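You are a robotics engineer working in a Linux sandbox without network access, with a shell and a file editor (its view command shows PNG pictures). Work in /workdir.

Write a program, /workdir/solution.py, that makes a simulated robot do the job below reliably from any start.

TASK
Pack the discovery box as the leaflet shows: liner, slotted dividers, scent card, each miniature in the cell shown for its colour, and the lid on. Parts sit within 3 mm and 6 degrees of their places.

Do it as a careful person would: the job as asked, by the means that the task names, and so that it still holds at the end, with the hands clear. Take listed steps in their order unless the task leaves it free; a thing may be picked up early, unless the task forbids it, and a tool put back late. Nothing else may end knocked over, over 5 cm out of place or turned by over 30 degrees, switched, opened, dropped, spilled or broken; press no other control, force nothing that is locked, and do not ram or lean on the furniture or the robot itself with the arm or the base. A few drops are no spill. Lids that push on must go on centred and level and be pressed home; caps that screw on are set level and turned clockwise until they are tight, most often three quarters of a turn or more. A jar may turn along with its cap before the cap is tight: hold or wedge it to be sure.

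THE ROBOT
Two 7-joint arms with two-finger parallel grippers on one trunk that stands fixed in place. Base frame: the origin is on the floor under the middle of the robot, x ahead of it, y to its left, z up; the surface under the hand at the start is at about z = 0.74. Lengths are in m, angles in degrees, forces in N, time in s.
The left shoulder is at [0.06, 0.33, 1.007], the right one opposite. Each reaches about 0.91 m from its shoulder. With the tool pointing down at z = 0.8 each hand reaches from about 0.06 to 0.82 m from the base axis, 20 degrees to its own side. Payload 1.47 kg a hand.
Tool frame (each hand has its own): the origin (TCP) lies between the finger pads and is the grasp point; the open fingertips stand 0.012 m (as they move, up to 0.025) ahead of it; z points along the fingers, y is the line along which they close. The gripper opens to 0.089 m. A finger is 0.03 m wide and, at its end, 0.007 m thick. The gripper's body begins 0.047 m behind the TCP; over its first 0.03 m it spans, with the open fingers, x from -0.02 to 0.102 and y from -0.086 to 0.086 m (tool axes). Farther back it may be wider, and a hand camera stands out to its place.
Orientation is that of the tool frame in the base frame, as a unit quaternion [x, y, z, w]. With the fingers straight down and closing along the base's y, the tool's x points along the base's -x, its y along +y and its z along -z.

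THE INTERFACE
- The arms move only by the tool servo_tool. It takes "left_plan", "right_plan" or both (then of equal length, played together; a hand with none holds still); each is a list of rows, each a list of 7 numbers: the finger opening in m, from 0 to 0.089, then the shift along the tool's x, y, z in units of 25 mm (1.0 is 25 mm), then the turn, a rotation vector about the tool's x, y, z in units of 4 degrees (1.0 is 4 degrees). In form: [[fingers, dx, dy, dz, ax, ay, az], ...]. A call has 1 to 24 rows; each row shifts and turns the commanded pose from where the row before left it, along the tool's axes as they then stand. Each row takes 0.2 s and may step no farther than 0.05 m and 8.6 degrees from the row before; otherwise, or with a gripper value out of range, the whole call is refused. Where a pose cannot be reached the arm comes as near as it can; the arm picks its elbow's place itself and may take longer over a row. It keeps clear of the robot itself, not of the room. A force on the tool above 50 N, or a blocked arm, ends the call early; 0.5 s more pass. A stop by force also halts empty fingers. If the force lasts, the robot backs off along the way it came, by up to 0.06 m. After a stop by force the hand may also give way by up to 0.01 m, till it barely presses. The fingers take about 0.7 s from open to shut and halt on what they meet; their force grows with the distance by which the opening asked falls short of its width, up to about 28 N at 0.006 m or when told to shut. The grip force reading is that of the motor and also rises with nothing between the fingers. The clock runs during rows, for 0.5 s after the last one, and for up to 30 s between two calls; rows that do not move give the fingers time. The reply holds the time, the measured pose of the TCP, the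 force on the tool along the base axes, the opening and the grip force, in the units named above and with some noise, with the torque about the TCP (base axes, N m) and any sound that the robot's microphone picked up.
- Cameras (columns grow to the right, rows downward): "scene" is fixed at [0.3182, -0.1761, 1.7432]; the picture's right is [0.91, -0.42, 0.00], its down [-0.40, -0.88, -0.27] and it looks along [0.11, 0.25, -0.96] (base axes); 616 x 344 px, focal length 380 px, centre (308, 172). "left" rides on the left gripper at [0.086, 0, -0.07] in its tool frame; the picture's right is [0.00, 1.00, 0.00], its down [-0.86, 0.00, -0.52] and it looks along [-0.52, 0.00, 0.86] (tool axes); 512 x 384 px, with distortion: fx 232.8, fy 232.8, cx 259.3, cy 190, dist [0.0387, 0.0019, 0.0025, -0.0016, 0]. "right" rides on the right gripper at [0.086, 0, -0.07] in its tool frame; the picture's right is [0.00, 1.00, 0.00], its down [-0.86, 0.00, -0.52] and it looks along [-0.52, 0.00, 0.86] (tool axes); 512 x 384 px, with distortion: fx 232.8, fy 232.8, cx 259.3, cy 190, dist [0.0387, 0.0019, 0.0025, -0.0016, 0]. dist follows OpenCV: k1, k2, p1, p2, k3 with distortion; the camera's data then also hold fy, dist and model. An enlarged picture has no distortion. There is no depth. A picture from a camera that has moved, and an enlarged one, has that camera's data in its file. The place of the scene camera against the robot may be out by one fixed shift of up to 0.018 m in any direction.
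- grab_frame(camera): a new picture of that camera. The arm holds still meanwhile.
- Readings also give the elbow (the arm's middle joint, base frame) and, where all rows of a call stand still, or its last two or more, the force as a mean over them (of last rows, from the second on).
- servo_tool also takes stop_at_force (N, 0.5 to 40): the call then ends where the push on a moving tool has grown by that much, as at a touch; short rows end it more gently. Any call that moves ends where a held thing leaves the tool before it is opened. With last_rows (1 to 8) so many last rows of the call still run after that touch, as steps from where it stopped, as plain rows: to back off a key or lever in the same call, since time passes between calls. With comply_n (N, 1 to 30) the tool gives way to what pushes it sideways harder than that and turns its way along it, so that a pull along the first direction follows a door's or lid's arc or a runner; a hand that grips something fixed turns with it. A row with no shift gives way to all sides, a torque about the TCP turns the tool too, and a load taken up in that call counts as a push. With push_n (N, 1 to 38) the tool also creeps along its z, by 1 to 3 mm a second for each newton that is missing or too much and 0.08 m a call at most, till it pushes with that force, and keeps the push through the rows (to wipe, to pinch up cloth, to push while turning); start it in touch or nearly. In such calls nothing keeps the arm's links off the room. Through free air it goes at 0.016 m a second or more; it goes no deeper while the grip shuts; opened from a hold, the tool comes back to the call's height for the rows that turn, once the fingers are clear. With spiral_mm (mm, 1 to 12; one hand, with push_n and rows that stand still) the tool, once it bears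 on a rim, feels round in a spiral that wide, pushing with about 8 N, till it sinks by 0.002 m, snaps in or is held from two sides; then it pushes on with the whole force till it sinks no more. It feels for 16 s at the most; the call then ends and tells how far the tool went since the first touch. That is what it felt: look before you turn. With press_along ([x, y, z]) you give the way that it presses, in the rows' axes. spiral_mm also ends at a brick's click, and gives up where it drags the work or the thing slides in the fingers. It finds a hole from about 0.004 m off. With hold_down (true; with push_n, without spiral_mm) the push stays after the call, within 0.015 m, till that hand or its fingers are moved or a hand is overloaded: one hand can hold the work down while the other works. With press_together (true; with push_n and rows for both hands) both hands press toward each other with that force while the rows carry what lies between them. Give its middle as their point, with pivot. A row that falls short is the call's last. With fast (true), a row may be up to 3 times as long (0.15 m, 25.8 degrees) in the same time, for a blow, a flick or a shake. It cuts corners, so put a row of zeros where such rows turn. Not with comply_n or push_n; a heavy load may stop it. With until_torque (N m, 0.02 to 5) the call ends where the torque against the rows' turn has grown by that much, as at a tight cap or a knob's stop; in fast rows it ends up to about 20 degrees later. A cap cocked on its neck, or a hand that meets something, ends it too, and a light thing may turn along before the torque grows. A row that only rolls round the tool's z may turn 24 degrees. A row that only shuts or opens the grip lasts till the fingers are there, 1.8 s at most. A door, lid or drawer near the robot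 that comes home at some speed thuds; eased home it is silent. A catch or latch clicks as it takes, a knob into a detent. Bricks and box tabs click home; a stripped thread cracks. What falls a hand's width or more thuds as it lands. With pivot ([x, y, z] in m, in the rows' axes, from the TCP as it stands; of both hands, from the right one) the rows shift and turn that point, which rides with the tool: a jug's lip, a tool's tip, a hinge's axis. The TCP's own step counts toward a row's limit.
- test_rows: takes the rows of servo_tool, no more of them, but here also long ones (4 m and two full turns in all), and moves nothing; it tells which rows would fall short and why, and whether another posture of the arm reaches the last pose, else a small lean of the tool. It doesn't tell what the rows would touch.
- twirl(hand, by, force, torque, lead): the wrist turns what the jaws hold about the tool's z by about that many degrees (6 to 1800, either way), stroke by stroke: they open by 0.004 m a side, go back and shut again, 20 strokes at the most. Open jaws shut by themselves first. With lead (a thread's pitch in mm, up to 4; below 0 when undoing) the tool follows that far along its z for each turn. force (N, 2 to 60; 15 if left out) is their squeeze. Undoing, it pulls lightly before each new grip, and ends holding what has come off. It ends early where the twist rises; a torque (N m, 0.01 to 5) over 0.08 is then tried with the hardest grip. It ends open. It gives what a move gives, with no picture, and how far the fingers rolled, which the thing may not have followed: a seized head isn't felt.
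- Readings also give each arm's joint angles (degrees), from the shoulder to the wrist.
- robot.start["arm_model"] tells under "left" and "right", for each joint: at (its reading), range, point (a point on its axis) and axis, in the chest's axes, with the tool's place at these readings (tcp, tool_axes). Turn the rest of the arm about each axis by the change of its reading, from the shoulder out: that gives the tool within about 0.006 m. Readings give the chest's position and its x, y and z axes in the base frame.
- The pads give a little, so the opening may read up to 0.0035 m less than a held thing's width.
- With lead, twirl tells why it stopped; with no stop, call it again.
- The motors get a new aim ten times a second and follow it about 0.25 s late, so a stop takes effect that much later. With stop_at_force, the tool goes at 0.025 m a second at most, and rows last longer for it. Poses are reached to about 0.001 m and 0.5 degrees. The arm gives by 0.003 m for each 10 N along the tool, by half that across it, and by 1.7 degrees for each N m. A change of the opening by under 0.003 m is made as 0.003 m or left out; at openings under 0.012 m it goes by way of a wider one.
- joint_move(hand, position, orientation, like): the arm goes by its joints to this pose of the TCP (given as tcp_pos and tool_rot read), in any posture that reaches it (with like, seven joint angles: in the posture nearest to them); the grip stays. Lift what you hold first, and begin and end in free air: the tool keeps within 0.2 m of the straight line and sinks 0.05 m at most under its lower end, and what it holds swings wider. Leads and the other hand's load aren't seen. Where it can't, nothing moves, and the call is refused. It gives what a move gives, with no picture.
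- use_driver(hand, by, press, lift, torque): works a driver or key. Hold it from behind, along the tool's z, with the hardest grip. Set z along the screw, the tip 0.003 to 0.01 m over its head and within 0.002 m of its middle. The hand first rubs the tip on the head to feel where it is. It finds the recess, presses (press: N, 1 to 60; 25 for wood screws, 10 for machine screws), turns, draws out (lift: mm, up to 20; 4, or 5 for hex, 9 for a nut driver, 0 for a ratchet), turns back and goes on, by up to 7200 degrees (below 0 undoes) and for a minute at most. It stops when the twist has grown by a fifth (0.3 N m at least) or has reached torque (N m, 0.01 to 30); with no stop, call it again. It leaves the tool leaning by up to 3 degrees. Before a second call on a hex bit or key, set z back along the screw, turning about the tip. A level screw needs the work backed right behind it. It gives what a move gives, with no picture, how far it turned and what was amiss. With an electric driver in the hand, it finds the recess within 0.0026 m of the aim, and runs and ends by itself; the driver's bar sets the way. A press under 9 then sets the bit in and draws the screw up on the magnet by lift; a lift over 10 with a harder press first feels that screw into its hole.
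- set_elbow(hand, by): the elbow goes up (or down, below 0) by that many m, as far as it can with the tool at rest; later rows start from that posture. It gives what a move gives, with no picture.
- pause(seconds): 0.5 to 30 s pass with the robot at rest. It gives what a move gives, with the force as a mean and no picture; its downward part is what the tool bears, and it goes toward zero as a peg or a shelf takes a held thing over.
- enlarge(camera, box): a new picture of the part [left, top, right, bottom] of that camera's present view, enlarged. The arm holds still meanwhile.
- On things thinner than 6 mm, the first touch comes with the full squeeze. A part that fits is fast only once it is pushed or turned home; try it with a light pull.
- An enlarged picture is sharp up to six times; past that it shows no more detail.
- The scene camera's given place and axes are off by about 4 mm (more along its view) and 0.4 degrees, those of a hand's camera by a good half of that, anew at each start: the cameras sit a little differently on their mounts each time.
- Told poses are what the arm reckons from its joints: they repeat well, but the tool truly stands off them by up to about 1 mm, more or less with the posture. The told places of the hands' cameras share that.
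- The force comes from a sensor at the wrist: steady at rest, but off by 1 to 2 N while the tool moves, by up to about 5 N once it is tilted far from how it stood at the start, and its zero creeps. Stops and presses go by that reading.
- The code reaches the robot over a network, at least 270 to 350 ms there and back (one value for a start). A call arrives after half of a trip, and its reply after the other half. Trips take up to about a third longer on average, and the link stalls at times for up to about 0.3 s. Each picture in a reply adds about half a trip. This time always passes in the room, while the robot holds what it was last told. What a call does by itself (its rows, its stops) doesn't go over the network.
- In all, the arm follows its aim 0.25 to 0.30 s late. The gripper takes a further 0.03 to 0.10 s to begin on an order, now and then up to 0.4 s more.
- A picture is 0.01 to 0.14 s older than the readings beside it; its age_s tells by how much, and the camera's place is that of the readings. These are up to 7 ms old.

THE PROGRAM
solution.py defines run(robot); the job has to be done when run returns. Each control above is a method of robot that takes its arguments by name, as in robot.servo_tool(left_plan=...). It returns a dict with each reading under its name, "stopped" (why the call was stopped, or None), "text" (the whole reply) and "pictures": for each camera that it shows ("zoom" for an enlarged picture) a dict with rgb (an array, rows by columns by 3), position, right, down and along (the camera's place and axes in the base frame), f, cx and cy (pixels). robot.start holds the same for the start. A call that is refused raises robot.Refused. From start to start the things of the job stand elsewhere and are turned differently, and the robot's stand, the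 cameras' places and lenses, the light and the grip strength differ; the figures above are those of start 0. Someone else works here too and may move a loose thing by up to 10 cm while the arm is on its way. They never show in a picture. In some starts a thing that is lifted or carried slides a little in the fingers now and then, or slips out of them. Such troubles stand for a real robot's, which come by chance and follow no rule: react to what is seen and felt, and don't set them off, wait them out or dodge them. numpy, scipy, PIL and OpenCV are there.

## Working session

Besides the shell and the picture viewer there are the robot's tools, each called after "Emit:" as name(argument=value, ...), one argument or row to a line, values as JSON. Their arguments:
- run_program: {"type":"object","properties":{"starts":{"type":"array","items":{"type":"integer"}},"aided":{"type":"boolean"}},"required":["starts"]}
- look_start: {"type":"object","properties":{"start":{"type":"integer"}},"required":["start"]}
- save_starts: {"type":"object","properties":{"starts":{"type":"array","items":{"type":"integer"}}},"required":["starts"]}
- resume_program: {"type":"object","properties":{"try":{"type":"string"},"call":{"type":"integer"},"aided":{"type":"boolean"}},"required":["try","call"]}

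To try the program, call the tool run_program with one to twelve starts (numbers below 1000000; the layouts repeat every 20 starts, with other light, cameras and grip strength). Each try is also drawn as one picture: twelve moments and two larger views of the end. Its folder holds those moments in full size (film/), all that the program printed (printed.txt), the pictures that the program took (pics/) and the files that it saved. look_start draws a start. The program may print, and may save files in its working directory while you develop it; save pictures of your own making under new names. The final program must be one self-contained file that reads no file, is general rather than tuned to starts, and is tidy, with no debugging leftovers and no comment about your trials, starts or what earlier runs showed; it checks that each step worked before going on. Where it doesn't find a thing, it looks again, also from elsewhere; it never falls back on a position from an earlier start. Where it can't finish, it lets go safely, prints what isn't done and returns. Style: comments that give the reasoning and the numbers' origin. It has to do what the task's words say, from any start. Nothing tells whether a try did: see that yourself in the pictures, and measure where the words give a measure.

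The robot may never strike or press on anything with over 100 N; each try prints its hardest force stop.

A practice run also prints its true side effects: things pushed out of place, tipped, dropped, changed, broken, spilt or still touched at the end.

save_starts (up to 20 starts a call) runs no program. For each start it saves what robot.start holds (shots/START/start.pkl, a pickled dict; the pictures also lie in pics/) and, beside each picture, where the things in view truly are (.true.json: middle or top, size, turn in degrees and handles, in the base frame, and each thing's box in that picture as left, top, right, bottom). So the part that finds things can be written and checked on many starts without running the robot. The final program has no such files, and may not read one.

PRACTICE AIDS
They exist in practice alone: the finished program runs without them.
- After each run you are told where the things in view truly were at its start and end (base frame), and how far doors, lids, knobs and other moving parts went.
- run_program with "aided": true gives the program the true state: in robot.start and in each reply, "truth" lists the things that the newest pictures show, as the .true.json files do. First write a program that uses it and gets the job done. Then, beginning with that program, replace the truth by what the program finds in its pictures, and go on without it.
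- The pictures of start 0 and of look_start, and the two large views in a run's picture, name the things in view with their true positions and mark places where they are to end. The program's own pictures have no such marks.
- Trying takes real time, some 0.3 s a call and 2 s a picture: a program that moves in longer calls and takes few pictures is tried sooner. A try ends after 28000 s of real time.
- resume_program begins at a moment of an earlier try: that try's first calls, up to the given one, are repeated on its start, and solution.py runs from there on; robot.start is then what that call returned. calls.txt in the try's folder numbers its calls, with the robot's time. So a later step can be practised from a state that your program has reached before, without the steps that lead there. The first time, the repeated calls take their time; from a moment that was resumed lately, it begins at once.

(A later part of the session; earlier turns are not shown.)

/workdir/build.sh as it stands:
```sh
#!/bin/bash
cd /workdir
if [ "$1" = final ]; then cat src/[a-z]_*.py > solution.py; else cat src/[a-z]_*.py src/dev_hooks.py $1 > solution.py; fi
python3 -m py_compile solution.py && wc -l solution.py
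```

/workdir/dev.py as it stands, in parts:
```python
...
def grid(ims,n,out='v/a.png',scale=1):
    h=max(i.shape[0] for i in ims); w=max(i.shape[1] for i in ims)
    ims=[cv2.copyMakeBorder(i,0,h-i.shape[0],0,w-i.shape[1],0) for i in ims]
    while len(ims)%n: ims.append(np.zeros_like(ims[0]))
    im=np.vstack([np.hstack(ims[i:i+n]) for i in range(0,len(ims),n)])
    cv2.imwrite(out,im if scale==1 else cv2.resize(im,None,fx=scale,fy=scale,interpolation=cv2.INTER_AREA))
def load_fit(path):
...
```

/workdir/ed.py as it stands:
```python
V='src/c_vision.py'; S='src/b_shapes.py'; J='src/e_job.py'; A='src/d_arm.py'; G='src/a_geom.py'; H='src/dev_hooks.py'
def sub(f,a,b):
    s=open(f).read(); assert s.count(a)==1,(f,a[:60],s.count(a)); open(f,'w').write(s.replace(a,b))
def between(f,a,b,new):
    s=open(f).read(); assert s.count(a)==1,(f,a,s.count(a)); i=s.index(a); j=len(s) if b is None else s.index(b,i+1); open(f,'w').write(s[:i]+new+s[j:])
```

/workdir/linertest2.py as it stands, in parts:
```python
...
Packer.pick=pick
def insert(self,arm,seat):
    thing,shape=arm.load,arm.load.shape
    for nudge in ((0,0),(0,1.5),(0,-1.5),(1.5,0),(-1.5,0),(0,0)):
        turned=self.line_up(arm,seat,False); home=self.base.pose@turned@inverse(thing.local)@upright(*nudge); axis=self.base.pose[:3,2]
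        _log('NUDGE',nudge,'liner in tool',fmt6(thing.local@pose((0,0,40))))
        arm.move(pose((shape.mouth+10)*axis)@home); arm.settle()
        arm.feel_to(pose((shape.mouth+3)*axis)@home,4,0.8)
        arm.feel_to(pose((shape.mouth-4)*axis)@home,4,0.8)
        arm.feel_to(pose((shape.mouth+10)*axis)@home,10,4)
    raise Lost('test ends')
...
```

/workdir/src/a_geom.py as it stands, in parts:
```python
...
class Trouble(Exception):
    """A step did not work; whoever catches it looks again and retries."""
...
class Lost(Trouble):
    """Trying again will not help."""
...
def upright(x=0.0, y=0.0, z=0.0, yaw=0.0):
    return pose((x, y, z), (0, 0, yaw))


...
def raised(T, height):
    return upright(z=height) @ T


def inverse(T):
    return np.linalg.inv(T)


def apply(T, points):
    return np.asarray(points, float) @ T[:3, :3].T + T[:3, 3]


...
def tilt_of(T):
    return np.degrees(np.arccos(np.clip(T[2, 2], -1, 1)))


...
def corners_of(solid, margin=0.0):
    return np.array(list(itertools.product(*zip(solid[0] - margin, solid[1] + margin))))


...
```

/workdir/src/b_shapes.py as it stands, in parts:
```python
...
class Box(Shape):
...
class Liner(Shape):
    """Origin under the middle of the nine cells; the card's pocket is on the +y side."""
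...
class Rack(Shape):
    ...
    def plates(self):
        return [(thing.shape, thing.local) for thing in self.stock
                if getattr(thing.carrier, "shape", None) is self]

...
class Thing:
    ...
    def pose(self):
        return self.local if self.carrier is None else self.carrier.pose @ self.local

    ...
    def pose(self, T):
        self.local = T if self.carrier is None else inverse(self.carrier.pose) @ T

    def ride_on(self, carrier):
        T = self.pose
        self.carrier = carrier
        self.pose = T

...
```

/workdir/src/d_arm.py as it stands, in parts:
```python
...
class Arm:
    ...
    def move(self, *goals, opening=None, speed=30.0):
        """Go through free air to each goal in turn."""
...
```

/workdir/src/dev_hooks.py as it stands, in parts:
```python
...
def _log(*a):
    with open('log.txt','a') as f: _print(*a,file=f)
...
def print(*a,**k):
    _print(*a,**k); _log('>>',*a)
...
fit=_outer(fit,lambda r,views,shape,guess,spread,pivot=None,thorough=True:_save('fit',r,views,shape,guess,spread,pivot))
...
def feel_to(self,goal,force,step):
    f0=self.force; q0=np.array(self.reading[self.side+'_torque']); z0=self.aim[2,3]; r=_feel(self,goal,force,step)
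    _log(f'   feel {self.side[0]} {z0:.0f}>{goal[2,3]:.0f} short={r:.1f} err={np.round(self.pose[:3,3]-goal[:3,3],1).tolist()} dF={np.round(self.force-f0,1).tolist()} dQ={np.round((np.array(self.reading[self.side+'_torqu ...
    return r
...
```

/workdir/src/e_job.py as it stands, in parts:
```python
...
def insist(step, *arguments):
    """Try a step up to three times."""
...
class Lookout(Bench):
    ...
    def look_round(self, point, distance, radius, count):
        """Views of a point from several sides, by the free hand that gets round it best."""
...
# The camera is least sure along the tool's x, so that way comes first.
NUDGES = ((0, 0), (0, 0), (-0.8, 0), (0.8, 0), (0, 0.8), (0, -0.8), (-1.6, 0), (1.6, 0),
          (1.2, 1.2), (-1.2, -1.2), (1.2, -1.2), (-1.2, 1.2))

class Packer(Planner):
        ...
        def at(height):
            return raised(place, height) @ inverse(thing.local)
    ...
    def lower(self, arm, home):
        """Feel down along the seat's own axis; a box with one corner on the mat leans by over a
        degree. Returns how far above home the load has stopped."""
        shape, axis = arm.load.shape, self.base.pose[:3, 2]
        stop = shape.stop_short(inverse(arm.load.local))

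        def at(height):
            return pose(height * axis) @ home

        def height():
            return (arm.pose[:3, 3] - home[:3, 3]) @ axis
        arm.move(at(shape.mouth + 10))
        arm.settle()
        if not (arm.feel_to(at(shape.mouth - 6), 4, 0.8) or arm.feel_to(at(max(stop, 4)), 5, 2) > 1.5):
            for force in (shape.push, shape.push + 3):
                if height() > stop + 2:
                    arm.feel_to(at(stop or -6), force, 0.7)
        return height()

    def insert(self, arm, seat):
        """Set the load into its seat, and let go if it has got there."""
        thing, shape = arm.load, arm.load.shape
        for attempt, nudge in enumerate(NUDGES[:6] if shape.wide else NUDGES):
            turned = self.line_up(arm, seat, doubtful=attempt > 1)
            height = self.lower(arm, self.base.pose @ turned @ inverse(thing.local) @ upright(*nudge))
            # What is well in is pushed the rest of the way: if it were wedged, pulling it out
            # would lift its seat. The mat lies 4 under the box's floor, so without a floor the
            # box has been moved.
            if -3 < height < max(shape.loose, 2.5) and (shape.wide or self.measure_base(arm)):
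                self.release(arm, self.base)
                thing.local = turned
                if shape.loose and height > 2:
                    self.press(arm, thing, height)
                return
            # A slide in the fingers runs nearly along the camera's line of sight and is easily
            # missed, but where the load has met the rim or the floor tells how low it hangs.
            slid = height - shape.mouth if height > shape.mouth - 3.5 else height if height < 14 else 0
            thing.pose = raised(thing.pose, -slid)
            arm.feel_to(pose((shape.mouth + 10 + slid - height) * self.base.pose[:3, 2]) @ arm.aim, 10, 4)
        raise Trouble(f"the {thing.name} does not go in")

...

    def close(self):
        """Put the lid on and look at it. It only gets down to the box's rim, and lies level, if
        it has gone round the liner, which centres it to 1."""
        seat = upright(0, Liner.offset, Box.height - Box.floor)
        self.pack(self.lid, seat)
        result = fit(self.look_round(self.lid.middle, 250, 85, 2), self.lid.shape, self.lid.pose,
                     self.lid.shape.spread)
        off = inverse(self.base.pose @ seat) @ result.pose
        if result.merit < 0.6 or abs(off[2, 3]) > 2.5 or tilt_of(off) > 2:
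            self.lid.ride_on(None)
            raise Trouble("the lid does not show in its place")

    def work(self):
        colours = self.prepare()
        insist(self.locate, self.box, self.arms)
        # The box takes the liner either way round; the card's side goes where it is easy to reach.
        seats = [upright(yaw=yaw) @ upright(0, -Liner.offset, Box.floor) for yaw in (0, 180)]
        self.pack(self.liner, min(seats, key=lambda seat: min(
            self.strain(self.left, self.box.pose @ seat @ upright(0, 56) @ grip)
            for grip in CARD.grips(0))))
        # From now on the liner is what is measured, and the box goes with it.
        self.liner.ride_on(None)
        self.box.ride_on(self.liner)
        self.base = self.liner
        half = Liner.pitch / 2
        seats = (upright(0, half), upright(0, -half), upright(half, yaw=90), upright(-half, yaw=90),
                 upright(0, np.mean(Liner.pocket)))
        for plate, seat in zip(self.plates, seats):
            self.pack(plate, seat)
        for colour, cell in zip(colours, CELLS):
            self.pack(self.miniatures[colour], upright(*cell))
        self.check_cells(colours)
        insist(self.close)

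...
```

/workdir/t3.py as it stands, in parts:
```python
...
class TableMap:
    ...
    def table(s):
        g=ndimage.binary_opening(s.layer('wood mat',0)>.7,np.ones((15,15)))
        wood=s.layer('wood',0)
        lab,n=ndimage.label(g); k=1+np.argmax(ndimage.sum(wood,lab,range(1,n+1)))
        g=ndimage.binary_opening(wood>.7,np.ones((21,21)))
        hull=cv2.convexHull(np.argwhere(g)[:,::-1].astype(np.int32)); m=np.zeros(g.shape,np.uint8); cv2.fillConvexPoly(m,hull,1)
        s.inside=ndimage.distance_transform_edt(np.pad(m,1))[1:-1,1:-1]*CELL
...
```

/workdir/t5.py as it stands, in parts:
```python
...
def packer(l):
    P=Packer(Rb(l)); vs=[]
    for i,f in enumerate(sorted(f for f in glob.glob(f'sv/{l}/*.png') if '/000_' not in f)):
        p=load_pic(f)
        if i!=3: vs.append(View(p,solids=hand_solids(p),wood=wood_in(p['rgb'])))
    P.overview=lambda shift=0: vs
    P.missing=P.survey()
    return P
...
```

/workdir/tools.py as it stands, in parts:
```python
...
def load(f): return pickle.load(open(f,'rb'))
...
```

```bash
cd /workdir && grep -A6 "missed" runs/029_start600/log.txt | cut -c1-150; grep -h -A3 "^close" runs/02[67]_*/log.txt >/dev/null; for f in runs/02[67]_*/log.txt; do grep "Lid m=" $f | tail -1 | cut -c1-120; done; for s in 606 607 608 612 603; do grep -B6 -A7 "missed" runs/027_start$s/log.txt | grep "fit\|fallen\|missed\|feel\|loose" | cut -c1-130; echo; done
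```

```text
>> Trouble: the fingers missed the liner.
locate_fallen liner  c63
examine_fallen liner   c63
   joint_move [-14.0, -39.5, -0.4, 135.6, -0.3, 84.0, -14.3] [0.3295, 0.3999, 1.0599] c69
   loose008 Liner m=0.99 n=205 [674.1 336.3 740.9 yaw -8.7 tilt 0.3] d=[0.0, -0.0, 0.0, -0.0, -0.0, -0.0] merit 0.88 mid [675. 339. 761.] slots 0.00
   loose009 Liner m=1.00 n=214 [674.0 336.6 740.8 yaw -8.6 tilt 0.2] d=[0.0, 0.0, 0.0, -0.0, 0.0, 0.0] merit 0.99 mid [674. 339. 761.] slots 0.00
   plan left span 6.0 tool [666.3 285.5 787.2 yaw 171.4 tilt 0.2] effort 0.1 place None 0s
   fit087 Lid m=1.00 n=258 [520.1 71.8 772.5 yaw 101.9 tilt 0.2] d=[-0.33, -1.95, -0.66, -0.27, -0.09, 0.21] 
   fit078 Lid m=0.98 n=256 [540.3 45.3 772.4 yaw 169.2 tilt 0.0] d=[0.16, 0.41, -2.07, -0.12, 0.15, -0.11] 
   fit082 Lid m=1.00 n=258 [582.1 19.9 772.4 yaw -0.2 tilt 0.1] d=[1.97, 0.72, -0.66, 0.31, -0.09, -0.01] 
   fit079 Lid m=1.00 n=258 [522.0 -31.3 773.3 yaw -24.2 tilt 0.1] d=[1.28, 0.55, -0.11, 0.13, -0.06, -0.42] 
   fit080 Lid m=0.98 n=266 [538.5 48.8 772.3 yaw -119.2 tilt 0.3] d=[-0.34, 0.66, -1.57, 0.16, -0.32, 0.29] 
   fit081 Lid m=1.00 n=257 [524.9 138.4 772.6 yaw 8.9 tilt 0.3] d=[0.52, 0.25, -1.99, 0.8, -0.06, 0.39] 
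   fit084 Lid m=0.99 n=268 [367.5 13.6 771.6 yaw -53.9 tilt 0.8] d=[0.59, 0.26, -0.97, -0.01, 0.34, -0.11] 
   fit085 Lid m=0.95 n=267 [376.7 124.6 771.6 yaw -50.1 tilt 1.1] d=[-1.07, 0.41, -1.51, -0.34, 0.06, 0.4] 
   fit093 Lid m=0.99 n=257 [652.8 91.8 772.3 yaw -170.8 tilt 1.4] d=[-1.29, 0.4, -1.25, -0.34, 0.29, 0.31] 
   fit002 Lid m=1.00 n=258 [501.4 97.2 742.9 yaw 175.2 tilt 1.5] d=[-2.81, -0.88, 1.93, 0.45, 1.39, -0.78] 
   fit098 Lid m=1.00 n=256 [572.1 -37.0 772.3 yaw 137.3 tilt 0.3] d=[-0.26, -1.08, -0.95, -0.03, 0.3, -0.03] 
   fit082 Lid m=1.00 n=258 [596.5 86.8 772.2 yaw 90.3 tilt 0.1] d=[-0.36, -0.68, -1.22, 0.15, 0.12, 0.02] 
   fit081 Lid m=0.99 n=258 [412.3 70.6 771.5 yaw 68.4 tilt 1.0] d=[-1.17, -0.02, -1.27, -0.07, 0.61, -0.28] 
   fit085 Lid m=0.99 n=268 [611.7 32.7 772.4 yaw 145.2 tilt 0.5] d=[-2.41, -0.23, -1.85, 0.2, 0.37, -0.21] 
   fit080 Lid m=1.00 n=258 [663.4 6.2 772.4 yaw -26.7 tilt 0.4] d=[1.14, 0.1, -1.71, -0.17, 0.16, 0.17] 
   fit089 Lid m=1.00 n=258 [514.8 -84.9 773.6 yaw 174.8 tilt 0.3] d=[-1.45, -0.89, -0.28, -0.12, 0.05, -0.44] 
   fit074 Lid m=1.00 n=256 [386.1 -79.6 772.8 yaw -103.9 tilt 0.2] d=[-0.83, 0.22, -0.2, 0.02, 0.14, 0.14] 
   fit108 Lid m=0.99 n=258 [632.9 292.8 770.1 yaw -57.0 tilt 0.3] d=[1.29, 0.33, -0.99, 0.03, -0.07, 0.17] 
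   fit003 Lid m=0.95 n=257 [348.3 -285.4 740.6 yaw 148.6 tilt 0.7] d=[-1.43, -1.05, -0.44, 0.2, 0.66, 0.57] 
   fit079 Lid m=1.00 n=256 [494.1 -6.1 772.3 yaw 111.3 tilt 1.5] d=[1.3, -0.63, -0.46, -0.01, 0.02, -0.18] 
   fit054 Miniature m=0.82 n=84 [612.4 -51.7 741.1 yaw 34.9 tilt 2.4] d=[-0.2, -0.14, 0.12, 2.02, -1.25, 4.83] 
   feel l 836>808 short=0.0 err=[-0.1, 0.5, 0.2] dF=[-0.3, -0.1, -0.1] gap=24.3 c273
>> Trouble: the fingers missed the teal miniature.
   fallen055 Miniature m=0.96 n=87 [660.0 -114.7 740.3 yaw 43.6 tilt 0.1] d=[0.61, -0.79, -41.66, 0.05, -0.11, 43.56] mid [ 660. -

   fit033 Miniature m=0.97 n=86 [525.2 87.6 741.6 yaw -0.1 tilt 1.1] d=[2.65, 1.09, 0.58, 0.18, -1.08, -0.06] 
   feel l 835>809 short=0.0 err=[0.5, -0.5, 0.6] dF=[-0.3, 0.1, -0.4] gap=24.3 c177
>> Trouble: the fingers missed the red miniature.
   fallen034 Miniature m=0.91 n=102 [497.5 33.8 741.9 yaw -12.1 tilt 0.6] d=[-5.16, -1.71, -46.08, -0.05, -0.58, -12.12] mid [497.

   fit039 Miniature m=0.98 n=125 [599.8 -224.6 741.2 yaw -7.1 tilt 0.3] d=[1.28, 0.88, 0.16, 0.11, -0.23, -7.09] 
   feel r 835>808 short=0.0 err=[-0.2, 0.0, -0.7] dF=[0.3, -0.1, 0.4] gap=23.7 c202
>> Trouble: the fingers missed the red miniature.
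   fallen040 Miniature m=0.87 n=100 [536.5 -247.9 740.5 yaw -1.7 tilt 0.4] d=[0.81, 1.78, -41.48, 0.38, -0.17, -1.66] mid [ 536. -

   fit071 Miniature m=0.94 n=125 [773.1 -186.8 740.7 yaw 40.5 tilt 0.5] d=[-1.96, 0.08, -0.27, -0.46, -0.11, -4.49] 
   feel r 837>810 short=0.0 err=[-0.5, 0.1, -0.4] dF=[0.2, -0.1, -0.2] gap=24.3 c379
>> Trouble: the fingers missed the green miniature.
   fallen072 Miniature m=0.97 n=113 [819.4 -238.5 739.4 yaw 39.6 tilt 0.2] d=[-0.52, 0.22, -33.58, -0.21, 0.07, 39.64] mid [ 819. 

   loose015 Plate m=0.69 n=159 [441.9 130.8 790.8 yaw -152.8 tilt 89.9] d=[0.0, 0.0, 0.0, 0.0, -0.0, -0.0] merit 0.76 mid [460. 13
   loose016 Plate m=0.85 n=160 [477.0 136.1 790.0 yaw 118.1 tilt 89.7] d=[0.0, 0.0, 0.0, -0.0, 0.0, -0.0] merit 0.95 mid [459. 134
   feel l 836>816 short=0.0 err=[0.5, -0.3, 0.2] dF=[0.0, -0.1, 0.1] gap=45.3 c106
   feel l 816>812 short=0.0 err=[0.6, 0.1, 0.2] dF=[0.1, 0.1, -0.1] gap=45.3 c107
>> Trouble: the fingers missed the first black divider.
locate_fallen first black divider  c110
examine_fallen first black divider   c110
   loose017 Plate m=0.81 n=160 [473.8 136.7 790.6 yaw 129.3 tilt 89.9] d=[-0.0, 0.0, 0.0, -0.0, 0.0, 0.0] merit 0.90 mid [456. 134
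   feel l 843>813 short=0.0 err=[-0.7, 0.0, 1.0] dF=[0.0, 0.0, 0.0] gap=44.4 c120
   feel l 813>804 short=0.0 err=[-0.6, -0.1, 1.4] dF=[0.2, 0.1, 0.2] gap=44.4 c121
```

```bash
cd /workdir && cat > e2.py <<'E'
from ed import *
between(J,'''        arm.move(at(shape.mouth + 10))
''','    def insert(self','''
        def tipped(unloaded):
            """If only the liner's far wall meets the rim, 1.6 N tip it in the fingers. That is too
            little for a stop, but shows in the mean force at rest."""
            arm.settle()
            return arm.force[2] - unloaded[2] > 1
        arm.move(at(shape.mouth + 10))
        arm.settle()
        unloaded = arm.force
        if arm.feel_to(at(shape.mouth - 6), 4, 0.8) or (arm.load is self.liner and tipped(unloaded)):
            return height()
        if arm.feel_to(at(max(stop, 4)), 5, 2) < 1.5:
            for force in (shape.push, shape.push + 3):
                if height() > stop + 2:
                    arm.feel_to(at(stop or -6), force, 0.7)
        return height()

''')
sub(J,'''        for attempt, nudge in enumerate(NUDGES[:6] if shape.wide else NUDGES):
''','''        for attempt, nudge in enumerate(NUDGES * (1.5 if shape.wide else 1)):
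''')
sub(J,'''NUDGES = ((0, 0), (0, 0), (-0.8, 0), (0.8, 0), (0, 0.8), (0, -0.8), (-1.6, 0), (1.6, 0),
          (1.2, 1.2), (-1.2, -1.2), (1.2, -1.2), (-1.2, 1.2))''','''NUDGES = np.array([(0, 0), (0, 0), (-0.8, 0), (0.8, 0), (0, 0.8), (0, -0.8), (-1.6, 0), (1.6, 0),
                   (1.2, 1.2), (-1.2, -1.2), (1.2, -1.2), (-1.2, 1.2)])''')
between(J,'    def close(self):','    def work(self):','''    def pack_level(self, thing, seat):
        """Pack the liner or the lid and look at it. Either only gets down and lies level if all
        its walls have gone past the rim below, and then it is centred to 1."""
        self.pack(thing, seat)
        result = fit(self.look_round(thing.middle, 250, 85, 2), thing.shape, thing.pose, thing.shape.spread)
        off = inverse(self.base.pose @ seat) @ result.pose
        if result.matched < 0.75 or not -4 < off[2, 3] < 2 or tilt_of(off) > 2:
            thing.ride_on(None)
            raise Trouble(f"the {thing.name} does not show in its place")

''')
sub(J,'''        self.pack(self.liner, min(seats, key=lambda seat: min(''','''        insist(self.pack_level, self.liner, min(seats, key=lambda seat: min(''')
sub(J,'''        insist(self.close)''','''        insist(self.pack_level, self.lid, upright(0, Liner.offset, Box.height - Box.floor))''')
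sub(H,"'close'","'pack_level'")
E
python3 e2.py && cat > linertest3.py <<'E'


# ======================= practice: liner gripped too high and set off, job ends after the first divider
_S={'n':0,'k':0}
_pick=Packer.pick
def pick(self,arm,thing,grip):
    if thing is self.liner and _S['n']==0:
        _S['n']+=1; real=thing.pose; thing.pose=raised(thing.pose,6)
        try: return _pick(self,arm,thing,grip)
        finally: thing.taken_from=real
    return _pick(self,arm,thing,grip)
Packer.pick=pick
_lower=Packer.lower
_settle=Arm.settle
def settle(self):
    _settle(self); _log('   settle',self.force.tolist(),self.reading[self.side+'_torque'])
    if _S.get('deaf'): self.reading=dict(self.reading); self.reading[self.side+'_contact_force']=[0,0,0]
Arm.settle=settle
def lower(self,arm,home):
    _S['deaf']=False
    if arm.load is self.liner and _S['k']<2:
        _S['k']+=1; home=home@pose((0,2.2*np.sign(arm.load.local[1,3]),0))
        _S['deaf']=_S['k']==2; print('offset',_S['k'])
    return _lower(self,arm,home)
Packer.lower=lower
_pack=Packer.pack
def pack(self,thing,seat):
    if thing is self.plates[1]: raise Lost('test ends')
    return _pack(self,thing,seat)
Packer.pack=pack
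Packer.unpacked=lambda self:[]
E
./build.sh linertest3.py
```

```text
2314 solution.py
```

Emit:
run_program(
  starts=[600,615,602,611],
)

```text
start 600: the program ran to its end; ended at 426 s after 159 calls; force stops 0; side effects: none; picture: runs/030_start600/film.png
truly, at the start (base frame, m): discovery box middle [0.648, 0.092, 0.757], turned -172.0 degrees; grooved liner middle [0.612, 0.28, 0.76], turned -10.0 degrees; black divider middle [0.363, 0.309, 0.77], turned -104.0 degrees; yellow divider middle [0.421, 0.294, 0.77], turned -104.0 degrees; black divider middle [0.392, 0.302, 0.77], turned -104.0 degrees; yellow divider middle [0.45, 0.287, 0.77], turned -104.0 degrees; scent card middle [0.479, 0.28, 0.773], turned -104.0 degrees; red miniature middle [0.516, 0.017, 0.77], turned 99.0 degrees; orange miniature middle [0.541, -0.157, 0.768], turned -18.0 degrees; yellow miniature middle [0.485, -0.199, 0.768], turned -111.0 degrees; green miniature middle [0.592, -0.338, 0.768], turned 66.0 degrees; teal miniature middle [0.721, -0.145, 0.768], turned 131.0 degrees; blue miniature middle [0.534, -0.074, 0.768], turned -143.0 degrees; purple miniature middle [0.48, -0.317, 0.768], turned -172.0 degrees; pink miniature middle [0.531, 0.112, 0.77], turned 87.0 degrees; white miniature middle [0.431, -0.247, 0.768], turned 133.0 degrees
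truly, at the end (base frame, m): discovery box middle [0.648, 0.094, 0.757], turned -172.0 degrees; grooved liner middle [0.648, 0.094, 0.766], turned 8.0 degrees; black divider middle [0.646, 0.107, 0.764], turned -172.0 degrees; yellow divider middle [0.42, 0.295, 0.77], turned -104.0 degrees; black divider middle [0.391, 0.302, 0.77], turned -104.0 degrees; yellow divider middle [0.449, 0.287, 0.77], turned -104.0 degrees; scent card middle [0.478, 0.28, 0.773], turned -104.0 degrees; red miniature middle [0.516, 0.017, 0.77], turned 99.0 degrees; orange miniature middle [0.541, -0.157, 0.768], turned -18.0 degrees; yellow miniature middle [0.485, -0.199, 0.768], turned -111.0 degrees; green miniature middle [0.592, -0.338, 0.768], turned 66.0 degrees; teal miniature middle [0.721, -0.145, 0.768], turned 131.0 degrees; blue miniature middle [0.534, -0.074, 0.768], turned -143.0 degrees; purple miniature middle [0.48, -0.317, 0.768], turned -172.0 degrees; pink miniature middle [0.531, 0.112, 0.77], turned 87.0 degrees; white miniature middle [0.431, -0.247, 0.768], turned 133.0 degrees
offset 1
offset 2
Trouble: the liner does not show in its place.
Not done: test ends.

start 615: the program ran to its end; ended at 512 s after 169 calls; force stops 0; side effects: none; picture: runs/030_start615/film.png
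truly, at the start (base frame, m): discovery box middle [0.534, -0.142, 0.757], turned 158.0 degrees; grooved liner middle [0.692, 0.238, 0.76], turned 95.0 degrees; black divider middle [0.369, 0.231, 0.77], turned -96.0 degrees; yellow divider middle [0.429, 0.225, 0.77], turned -96.0 degrees; black divider middle [0.399, 0.228, 0.77], turned -96.0 degrees; yellow divider middle [0.459, 0.221, 0.77], turned -96.0 degrees; scent card middle [0.488, 0.218, 0.773], turned -96.0 degrees; red miniature middle [0.485, 0.035, 0.77], turned 132.0 degrees; orange miniature middle [0.567, -0.474, 0.768], turned 99.0 degrees; yellow miniature middle [0.574, -0.292, 0.768], turned 63.0 degrees; green miniature middle [0.543, -0.409, 0.768], turned 82.0 degrees; teal miniature middle [0.332, -0.06, 0.768], turned 117.0 degrees; blue miniature middle [0.356, -0.134, 0.768], turned -27.0 degrees; purple miniature middle [0.468, -0.321, 0.768], turned 76.0 degrees; pink miniature middle [0.385, 0.087, 0.768], turned 169.0 degrees; white miniature middle [0.744, -0.352, 0.768], turned 144.0 degrees
truly, at the end (base frame, m): discovery box middle [0.535, -0.141, 0.757], turned 158.0 degrees; grooved liner middle [0.534, -0.141, 0.766], turned -21.0 degrees; black divider middle [0.539, -0.129, 0.764], turned -21.0 degrees; yellow divider middle [0.429, 0.224, 0.77], turned -97.0 degrees; black divider middle [0.399, 0.228, 0.77], turned -97.0 degrees; yellow divider middle [0.459, 0.221, 0.77], turned -97.0 degrees; scent card middle [0.488, 0.218, 0.773], turned -97.0 degrees; red miniature middle [0.485, 0.035, 0.77], turned 132.0 degrees; orange miniature middle [0.567, -0.474, 0.768], turned 99.0 degrees; yellow miniature middle [0.574, -0.292, 0.768], turned 63.0 degrees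; green miniature middle [0.543, -0.409, 0.768], turned 82.0 degrees; teal miniature middle [0.332, -0.06, 0.768], turned 117.0 degrees; blue miniature middle [0.356, -0.134, 0.768], turned -27.0 degrees; purple miniature middle [0.468, -0.321, 0.768], turned 76.0 degrees; pink miniature middle [0.385, 0.087, 0.768], turned 169.0 degrees; white miniature middle [0.744, -0.352, 0.768], turned 144.0 degrees
Trouble: the liner slipped out of the fingers.
offset 1
offset 2
Trouble: the liner does not show in its place.
Not done: test ends.

start 602: the program ran to its end; ended at 366 s after 131 calls; force stops 0; side effects: none; picture: runs/030_start602/film.png
truly, at the start (base frame, m): discovery box middle [0.672, 0.069, 0.757], turned -47.0 degrees; grooved liner middle [0.681, 0.294, 0.76], turned 178.0 degrees; black divider middle [0.387, 0.3, 0.77], turned -94.0 degrees; yellow divider middle [0.447, 0.297, 0.77], turned -94.0 degrees; black divider middle [0.417, 0.298, 0.77], turned -94.0 degrees; yellow divider middle [0.477, 0.295, 0.77], turned -94.0 degrees; scent card middle [0.507, 0.293, 0.773], turned -94.0 degrees; red miniature middle [0.881, -0.165, 0.768], turned -71.0 degrees; orange miniature middle [0.403, -0.234, 0.768], turned -30.0 degrees; yellow miniature middle [0.462, -0.003, 0.768], turned -49.0 degrees; green miniature middle [0.678, -0.338, 0.768], turned 115.0 degrees; teal miniature middle [0.456, -0.142, 0.768], turned -1.0 degrees; blue miniature middle [0.576, -0.359, 0.768], turned 50.0 degrees; purple miniature middle [0.648, -0.136, 0.768], turned -104.0 degrees; pink miniature middle [0.403, -0.122, 0.768], turned -165.0 degrees; white miniature middle [0.562, -0.265, 0.768], turned -18.0 degrees
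truly, at the end (base frame, m): discovery box middle [0.671, 0.069, 0.757], turned -47.0 degrees; grooved liner middle [0.671, 0.07, 0.766], turned 133.0 degrees; black divider middle [0.661, 0.061, 0.764], turned -47.0 degrees; yellow divider middle [0.447, 0.297, 0.77], turned -94.0 degrees; black divider middle [0.417, 0.298, 0.77], turned -94.0 degrees; yellow divider middle [0.477, 0.295, 0.77], turned -94.0 degrees; scent card middle [0.507, 0.293, 0.773], turned -94.0 degrees; red miniature middle [0.881, -0.165, 0.768], turned -71.0 degrees; orange miniature middle [0.403, -0.234, 0.768], turned -30.0 degrees; yellow miniature middle [0.462, -0.003, 0.768], turned -49.0 degrees; green miniature middle [0.678, -0.338, 0.768], turned 115.0 degrees; teal miniature middle [0.456, -0.142, 0.768], turned -1.0 degrees; blue miniature middle [0.576, -0.359, 0.768], turned 50.0 degrees; purple miniature middle [0.648, -0.136, 0.768], turned -104.0 degrees; pink miniature middle [0.403, -0.122, 0.768], turned -165.0 degrees; white miniature middle [0.562, -0.265, 0.768], turned -18.0 degrees
offset 1
offset 2
Trouble: the liner does not show in its place.
Not done: test ends.

start 611: the program ran to its end; ended at 458 s after 165 calls; force stops 0; side effects: none; picture: runs/030_start611/film.png
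truly, at the start (base frame, m): discovery box middle [0.386, -0.079, 0.757], turned 76.0 degrees; grooved liner middle [0.507, 0.123, 0.76], turned 178.0 degrees; black divider middle [0.257, 0.112, 0.77], turned -69.0 degrees; yellow divider middle [0.312, 0.134, 0.77], turned -69.0 degrees; black divider middle [0.284, 0.123, 0.77], turned -69.0 degrees; yellow divider middle [0.34, 0.145, 0.77], turned -69.0 degrees; scent card middle [0.368, 0.156, 0.773], turned -69.0 degrees; red miniature middle [0.376, -0.523, 0.768], turned 24.0 degrees; orange miniature middle [0.576, -0.304, 0.768], turned -168.0 degrees; yellow miniature middle [0.445, -0.406, 0.768], turned 2.0 degrees; green miniature middle [0.287, -0.218, 0.768], turned -111.0 degrees; teal miniature middle [0.226, -0.168, 0.768], turned 21.0 degrees; blue miniature middle [0.51, -0.256, 0.768], turned -106.0 degrees; purple miniature middle [0.271, -0.277, 0.768], turned -164.0 degrees; pink miniature middle [0.577, -0.38, 0.768], turned 15.0 degrees; white miniature middle [0.383, -0.26, 0.768], turned 133.0 degrees
truly, at the end (base frame, m): discovery box middle [0.385, -0.077, 0.757], turned 76.0 degrees; grooved liner middle [0.384, -0.078, 0.766], turned 76.0 degrees; black divider middle [0.371, -0.075, 0.764], turned -104.0 degrees; yellow divider middle [0.313, 0.134, 0.77], turned -69.0 degrees; black divider middle [0.285, 0.123, 0.77], turned -69.0 degrees; yellow divider middle [0.341, 0.145, 0.77], turned -69.0 degrees; scent card middle [0.368, 0.156, 0.773], turned -69.0 degrees; red miniature middle [0.376, -0.523, 0.768], turned 24.0 degrees; orange miniature middle [0.576, -0.304, 0.768], turned -168.0 degrees; yellow miniature middle [0.445, -0.406, 0.768], turned 2.0 degrees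; green miniature middle [0.287, -0.218, 0.768], turned -111.0 degrees; teal miniature middle [0.226, -0.168, 0.768], turned 21.0 degrees; blue miniature middle [0.51, -0.256, 0.768], turned -106.0 degrees; purple miniature middle [0.271, -0.277, 0.768], turned -164.0 degrees; pink miniature middle [0.577, -0.38, 0.768], turned 15.0 degrees; white miniature middle [0.383, -0.26, 0.768], turned 133.0 degrees
offset 1
offset 2
Trouble: the liner does not show in its place.
Not done: test ends.
```

```bash
cd /workdir && for s in 600 615 602 611; do echo == $s; grep -A6 "offset 1" runs/030_start$s/log.txt | sed 's/ c[0-9]*$//; s/err=[^]]*]//' | cut -c1-130;  grep -B1 -A8 "does not show" runs/030_start$s/log.txt | grep "fit\|loose\|plan"| cut -c1-130; done; cp -r src old/src_030
```

```text
== 600
>> offset 1
   settle [0.2, 0.2, -0.7] [-0.07, 0.03, -0.01]
   feel l 834>818 short=0.0  dF=[0.0, -1.1, 2.2] dQ=[0.24, 0.04, -0.01] gap=6.3
   settle [0.3, -0.7, 1.1] [0.17, 0.05, -0.01]
   feel l 818>834 short=0.0  dF=[0.0, 0.9, -2.0] dQ=[-0.23, -0.01, 0.01] gap=6.1
line_up left  c73 j=[58, 66, -65, 65, 57, 81, 10] [658.2 39.9 832.9 yaw -171.9 tilt 1.5]
   settle [0.2, 0.2, -0.9] [-0.06, 0.03, 0.0]
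   fit014 Liner m=0.39 n=226 [648.2 94.2 751.1 yaw 7.7 tilt 1.6] d=[0.84, 3.76, 4.89, 0.48, -0.31, -0.91] 
   loose015 Liner m=1.00 n=218 [648.0 97.5 759.3 yaw 7.3 tilt 13.6] d=[0.0, -0.0, -0.0, -0.0, -0.0, 0.0] merit 1.04 mid [649.  96.
   plan left span 6.0 tool [599.6 80.0 806.0 yaw 97.6 tilt 13.6] effort 0.8 place None 0s
== 615
>> offset 1
   settle [-0.1, 0.0, -1.0] [-0.02, 0.01, 0.0]
   feel l 829>813 short=0.0  dF=[-0.4, -0.8, 3.0] dQ=[0.28, 0.13, 0.02] gap=6.5
   settle [-0.3, -0.4, 1.9] [0.19, -0.22, 0.0]
   feel l 813>828 short=0.0  dF=[0.2, 0.5, -2.9] dQ=[-0.29, -0.12, 0.0] gap=5.9
line_up left  c95 j=[64, 59, -31, 56, 27, 72, 17] [515.1 -191.2 827.3 yaw 158.6 tilt 0.5]
   settle [0.0, -0.1, -1.1] [-0.02, 0.0, 0.01]
   fit012 Liner m=0.42 n=220 [530.5 -144.9 745.4 yaw -21.7 tilt 2.0] d=[-2.84, -1.5, -0.71, 1.52, -0.04, -0.3] 
   loose013 Liner m=0.99 n=218 [535.4 -137.5 759.4 yaw -21.9 tilt 13.6] d=[0.0, -0.0, 0.0, -0.0, -0.0, -0.0] merit 0.94 mid [ 535.
   plan right span 6.0 tool [483.6 -128.6 804.9 yaw -111.8 tilt 13.6] effort 0.7 place None 0s
== 602
>> offset 1
   settle [0.3, 0.0, -0.6] [0.04, 0.01, 0.01]
   feel l 830>814 short=10.7  dF=[0.3, 0.1, 0.9] dQ=[-0.05, 0.01, 0.0] gap=6.0
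   feel l 825>835 short=0.0  dF=[-0.5, -0.1, -1.0] dQ=[0.07, -0.0, -0.0] gap=6.0
line_up left  c63 j=[39, 59, -39, 59, 34, 72, -42] [708.9 104.8 834.9 yaw 133.3 tilt 0.4]
   settle [0.5, 0.2, -0.5] [0.01, 0.04, 0.02]
   fit008 Box m=0.87 n=223 [671.5 68.8 742.9 yaw 133.3 tilt 0.6] d=[-0.11, 0.45, 0.95, 0.78, 0.43, 0.03] 
   fit010 Liner m=0.43 n=202 [673.8 70.9 748.7 yaw 133.7 tilt 1.1] d=[0.02, -0.17, 2.39, -1.46, 0.4, 0.39] 
   loose011 Liner m=1.00 n=218 [668.6 66.0 759.2 yaw 133.4 tilt 13.5] d=[-0.0, 0.0, 0.0, 0.0, 0.0, -0.0] merit 1.05 mid [670.  67.
   plan left span 6.0 tool [641.0 110.9 804.4 yaw -136.5 tilt 13.5] effort 1.0 place None 0s
== 611
>> offset 1
   settle [-0.3, 0.4, -0.7] [-0.06, -0.05, 0.0]
   feel l 831>814 short=0.0  dF=[0.2, -0.5, 2.3] dQ=[-0.2, -0.07, -0.06] gap=6.3
   settle [-0.4, -0.2, 1.4] [0.06, 0.05, 0.04]
   feel l 814>830 short=0.0  dF=[0.2, 0.7, -2.0] dQ=[0.15, 0.11, 0.05] gap=5.9
line_up left  c72 j=[5, 38, 51, 103, -35, 55, -35] [437.5 -89.4 829.6 yaw 75.3 tilt 1.4]
   settle [-0.2, 0.2, -0.3] [-0.05, -0.08, 0.0]
   fit013 Liner m=0.59 n=226 [386.1 -76.2 751.2 yaw 75.9 tilt 5.0] d=[1.47, 4.37, 4.65, 4.49, 0.5, -0.38] 
   loose014 Liner m=1.00 n=218 [381.3 -75.4 759.1 yaw 76.4 tilt 13.2] d=[-0.0, 0.0, 0.0, 0.0, 0.0, 0.0] merit 1.02 mid [383. -76. 
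   plan right span 6.0 tool [379.6 -127.9 804.6 yaw 166.4 tilt 13.2] effort 0.7 place None 0s
```

```bash
cd /workdir && grep -n "loose\|plan \|>>" runs/025_start418/log.txt | sed -n '1,40p' | cut -c1-170 | grep -A12 "card slipped"; ls runs/025_start418/fits | tail -8; cat > t33.py <<'E'
from t5 import *
for l in range(20):
    P=packer(l); c=apply(P.table.pose,corners_of(P.table.shape.extent))[::2,:2]
    print(l,c.round().astype(int).tolist(),'rack',P.rack.pose[:2,3].round(),'box',P.box.pose[:2,3].round(),'lid',P.lid.pose[:2,3].round())
E
python3 t33.py
```

```text
157:>> Trouble: the scent card slipped out of the fingers.
160:   loose042 Plate m=1.00 n=135 [400.6 178.6 763.6 yaw -159.0 tilt 89.9] d=[-0.0, 0.0, 0.0, -0.0, 0.0, 0.0] merit 1.11 mid [429. 185. 764.] slots 0.00
161:   loose043 Plate m=1.00 n=145 [457.0 190.4 764.1 yaw 84.8 tilt 89.5] d=[0.0, 0.0, 0.0, -0.0, -0.0, 0.0] merit 1.12 mid [429. 184. 764.] slots 0.00
162:>> Not done: the scent card is out of reach. Not packed: scent card, red miniature, orange miniature, yellow miniature, green miniature, teal miniature, blue miniatur
040_Rack.jpg
040_Rack.pkl
041_Plate.jpg
041_Plate.pkl
042_Plate.jpg
042_Plate.pkl
043_Plate.jpg
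043_Plate.pkl
0 [[996, -650], [304, -650], [996, 418], [304, 418]] rack [424. 296.] box [648.  92.] lid [394. -38.]
1 [[896, -650], [202, -650], [896, 414], [202, 414]] rack [314. 270.] box [518.  72.] lid [ 298. -144.]
2 [[350, -650], [350, 420], [998, -650], [998, 420]] rack [446. 298.] box [672.  70.] lid [500. 100.]
3 [[998, -650], [352, -650], [998, 312], [352, 312]] rack [458. 152.] box [572. -36.] lid [ 494. -290.]
4 [[306, -652], [304, 363], [999, -650], [996, 365]] rack [458. 246.] box [542.  44.] lid [ 440. -370.]
5 [[304, -652], [301, 417], [999, -650], [996, 419]] rack [426. 304.] box [582.  18.] lid [ 396. -248.]
6 [[998, -650], [354, -650], [998, 470], [354, 470]] rack [456. 338.] box [598.  90.] lid [ 498. -124.]
7 [[994, -650], [300, -650], [994, 466], [300, 466]] rack [388. 282.] box [408.  76.] lid [ 516. -138.]
8 [[998, -650], [302, -650], [998, 320], [302, 320]] rack [398. 204.] box [610.  34.] lid [ 426. -314.]
9 [[998, -650], [350, -650], [998, 418], [350, 418]] rack [448. 236.] box [664.   6.] lid [ 428. -142.]
10 [[350, -650], [350, 266], [998, -650], [998, 266]] rack [468. 126.] box [514. -82.] lid [ 492. -346.]
11 [[200, -652], [198, 266], [896, -650], [894, 267]] rack [312. 134.] box [386. -78.] lid [ 318. -400.]
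12 [[990, -650], [300, -650], [990, 414], [300, 414]] rack [432. 294.] box [634. 296.] lid [ 394. -176.]
13 [[254, -653], [249, 364], [947, -650], [943, 367]] rack [376. 270.] box [520. -28.] lid [ 348. -220.]
14 [[990, -650], [298, -650], [990, 362], [298, 362]] rack [444. 250.] box [538.  48.] lid [370. -76.]
15 [[942, -650], [252, -650], [942, 316], [252, 316]] rack [430. 226.] box [ 534. -138.] lid [ 346. -282.]
16 [[998, -650], [352, -650], [998, 316], [352, 316]] rack [500. 196.] box [496.  -8.] lid [ 456. -182.]
17 [[994, -650], [302, -650], [994, 412], [302, 412]] rack [438. 326.] box [522. 136.] lid [ 466. -148.]
18 [[250, -654], [245, 318], [943, -650], [938, 322]] rack [404. 198.] box [366.  18.] lid [ 348. -272.]
19 [[943, -653], [248, -650], [948, 465], [254, 469]] rack [398. 314.] box [378. 120.] lid [ 344. -208.]
```

```bash
cd /workdir && python3 - <<'E'
from dev import *
d=load_fit('runs/025_start418/fits/043_Plate.pkl'); ims=[v.rgb[:,:,::-1] for v in d['views']]
d=load_fit('runs/025_start418/fits/041_Plate.pkl'); ims+=[v.rgb[:,:,::-1] for v in d['views']]
grid(ims[:4],2,'/tmp/a.png')
ims=[cv2.imread(f'shots/{l}/pics/000_scene.png') for l in (1,4,7,10,13,16)]
grid(ims,2,'/tmp/b.png')
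E
```

```text
(no output)
```

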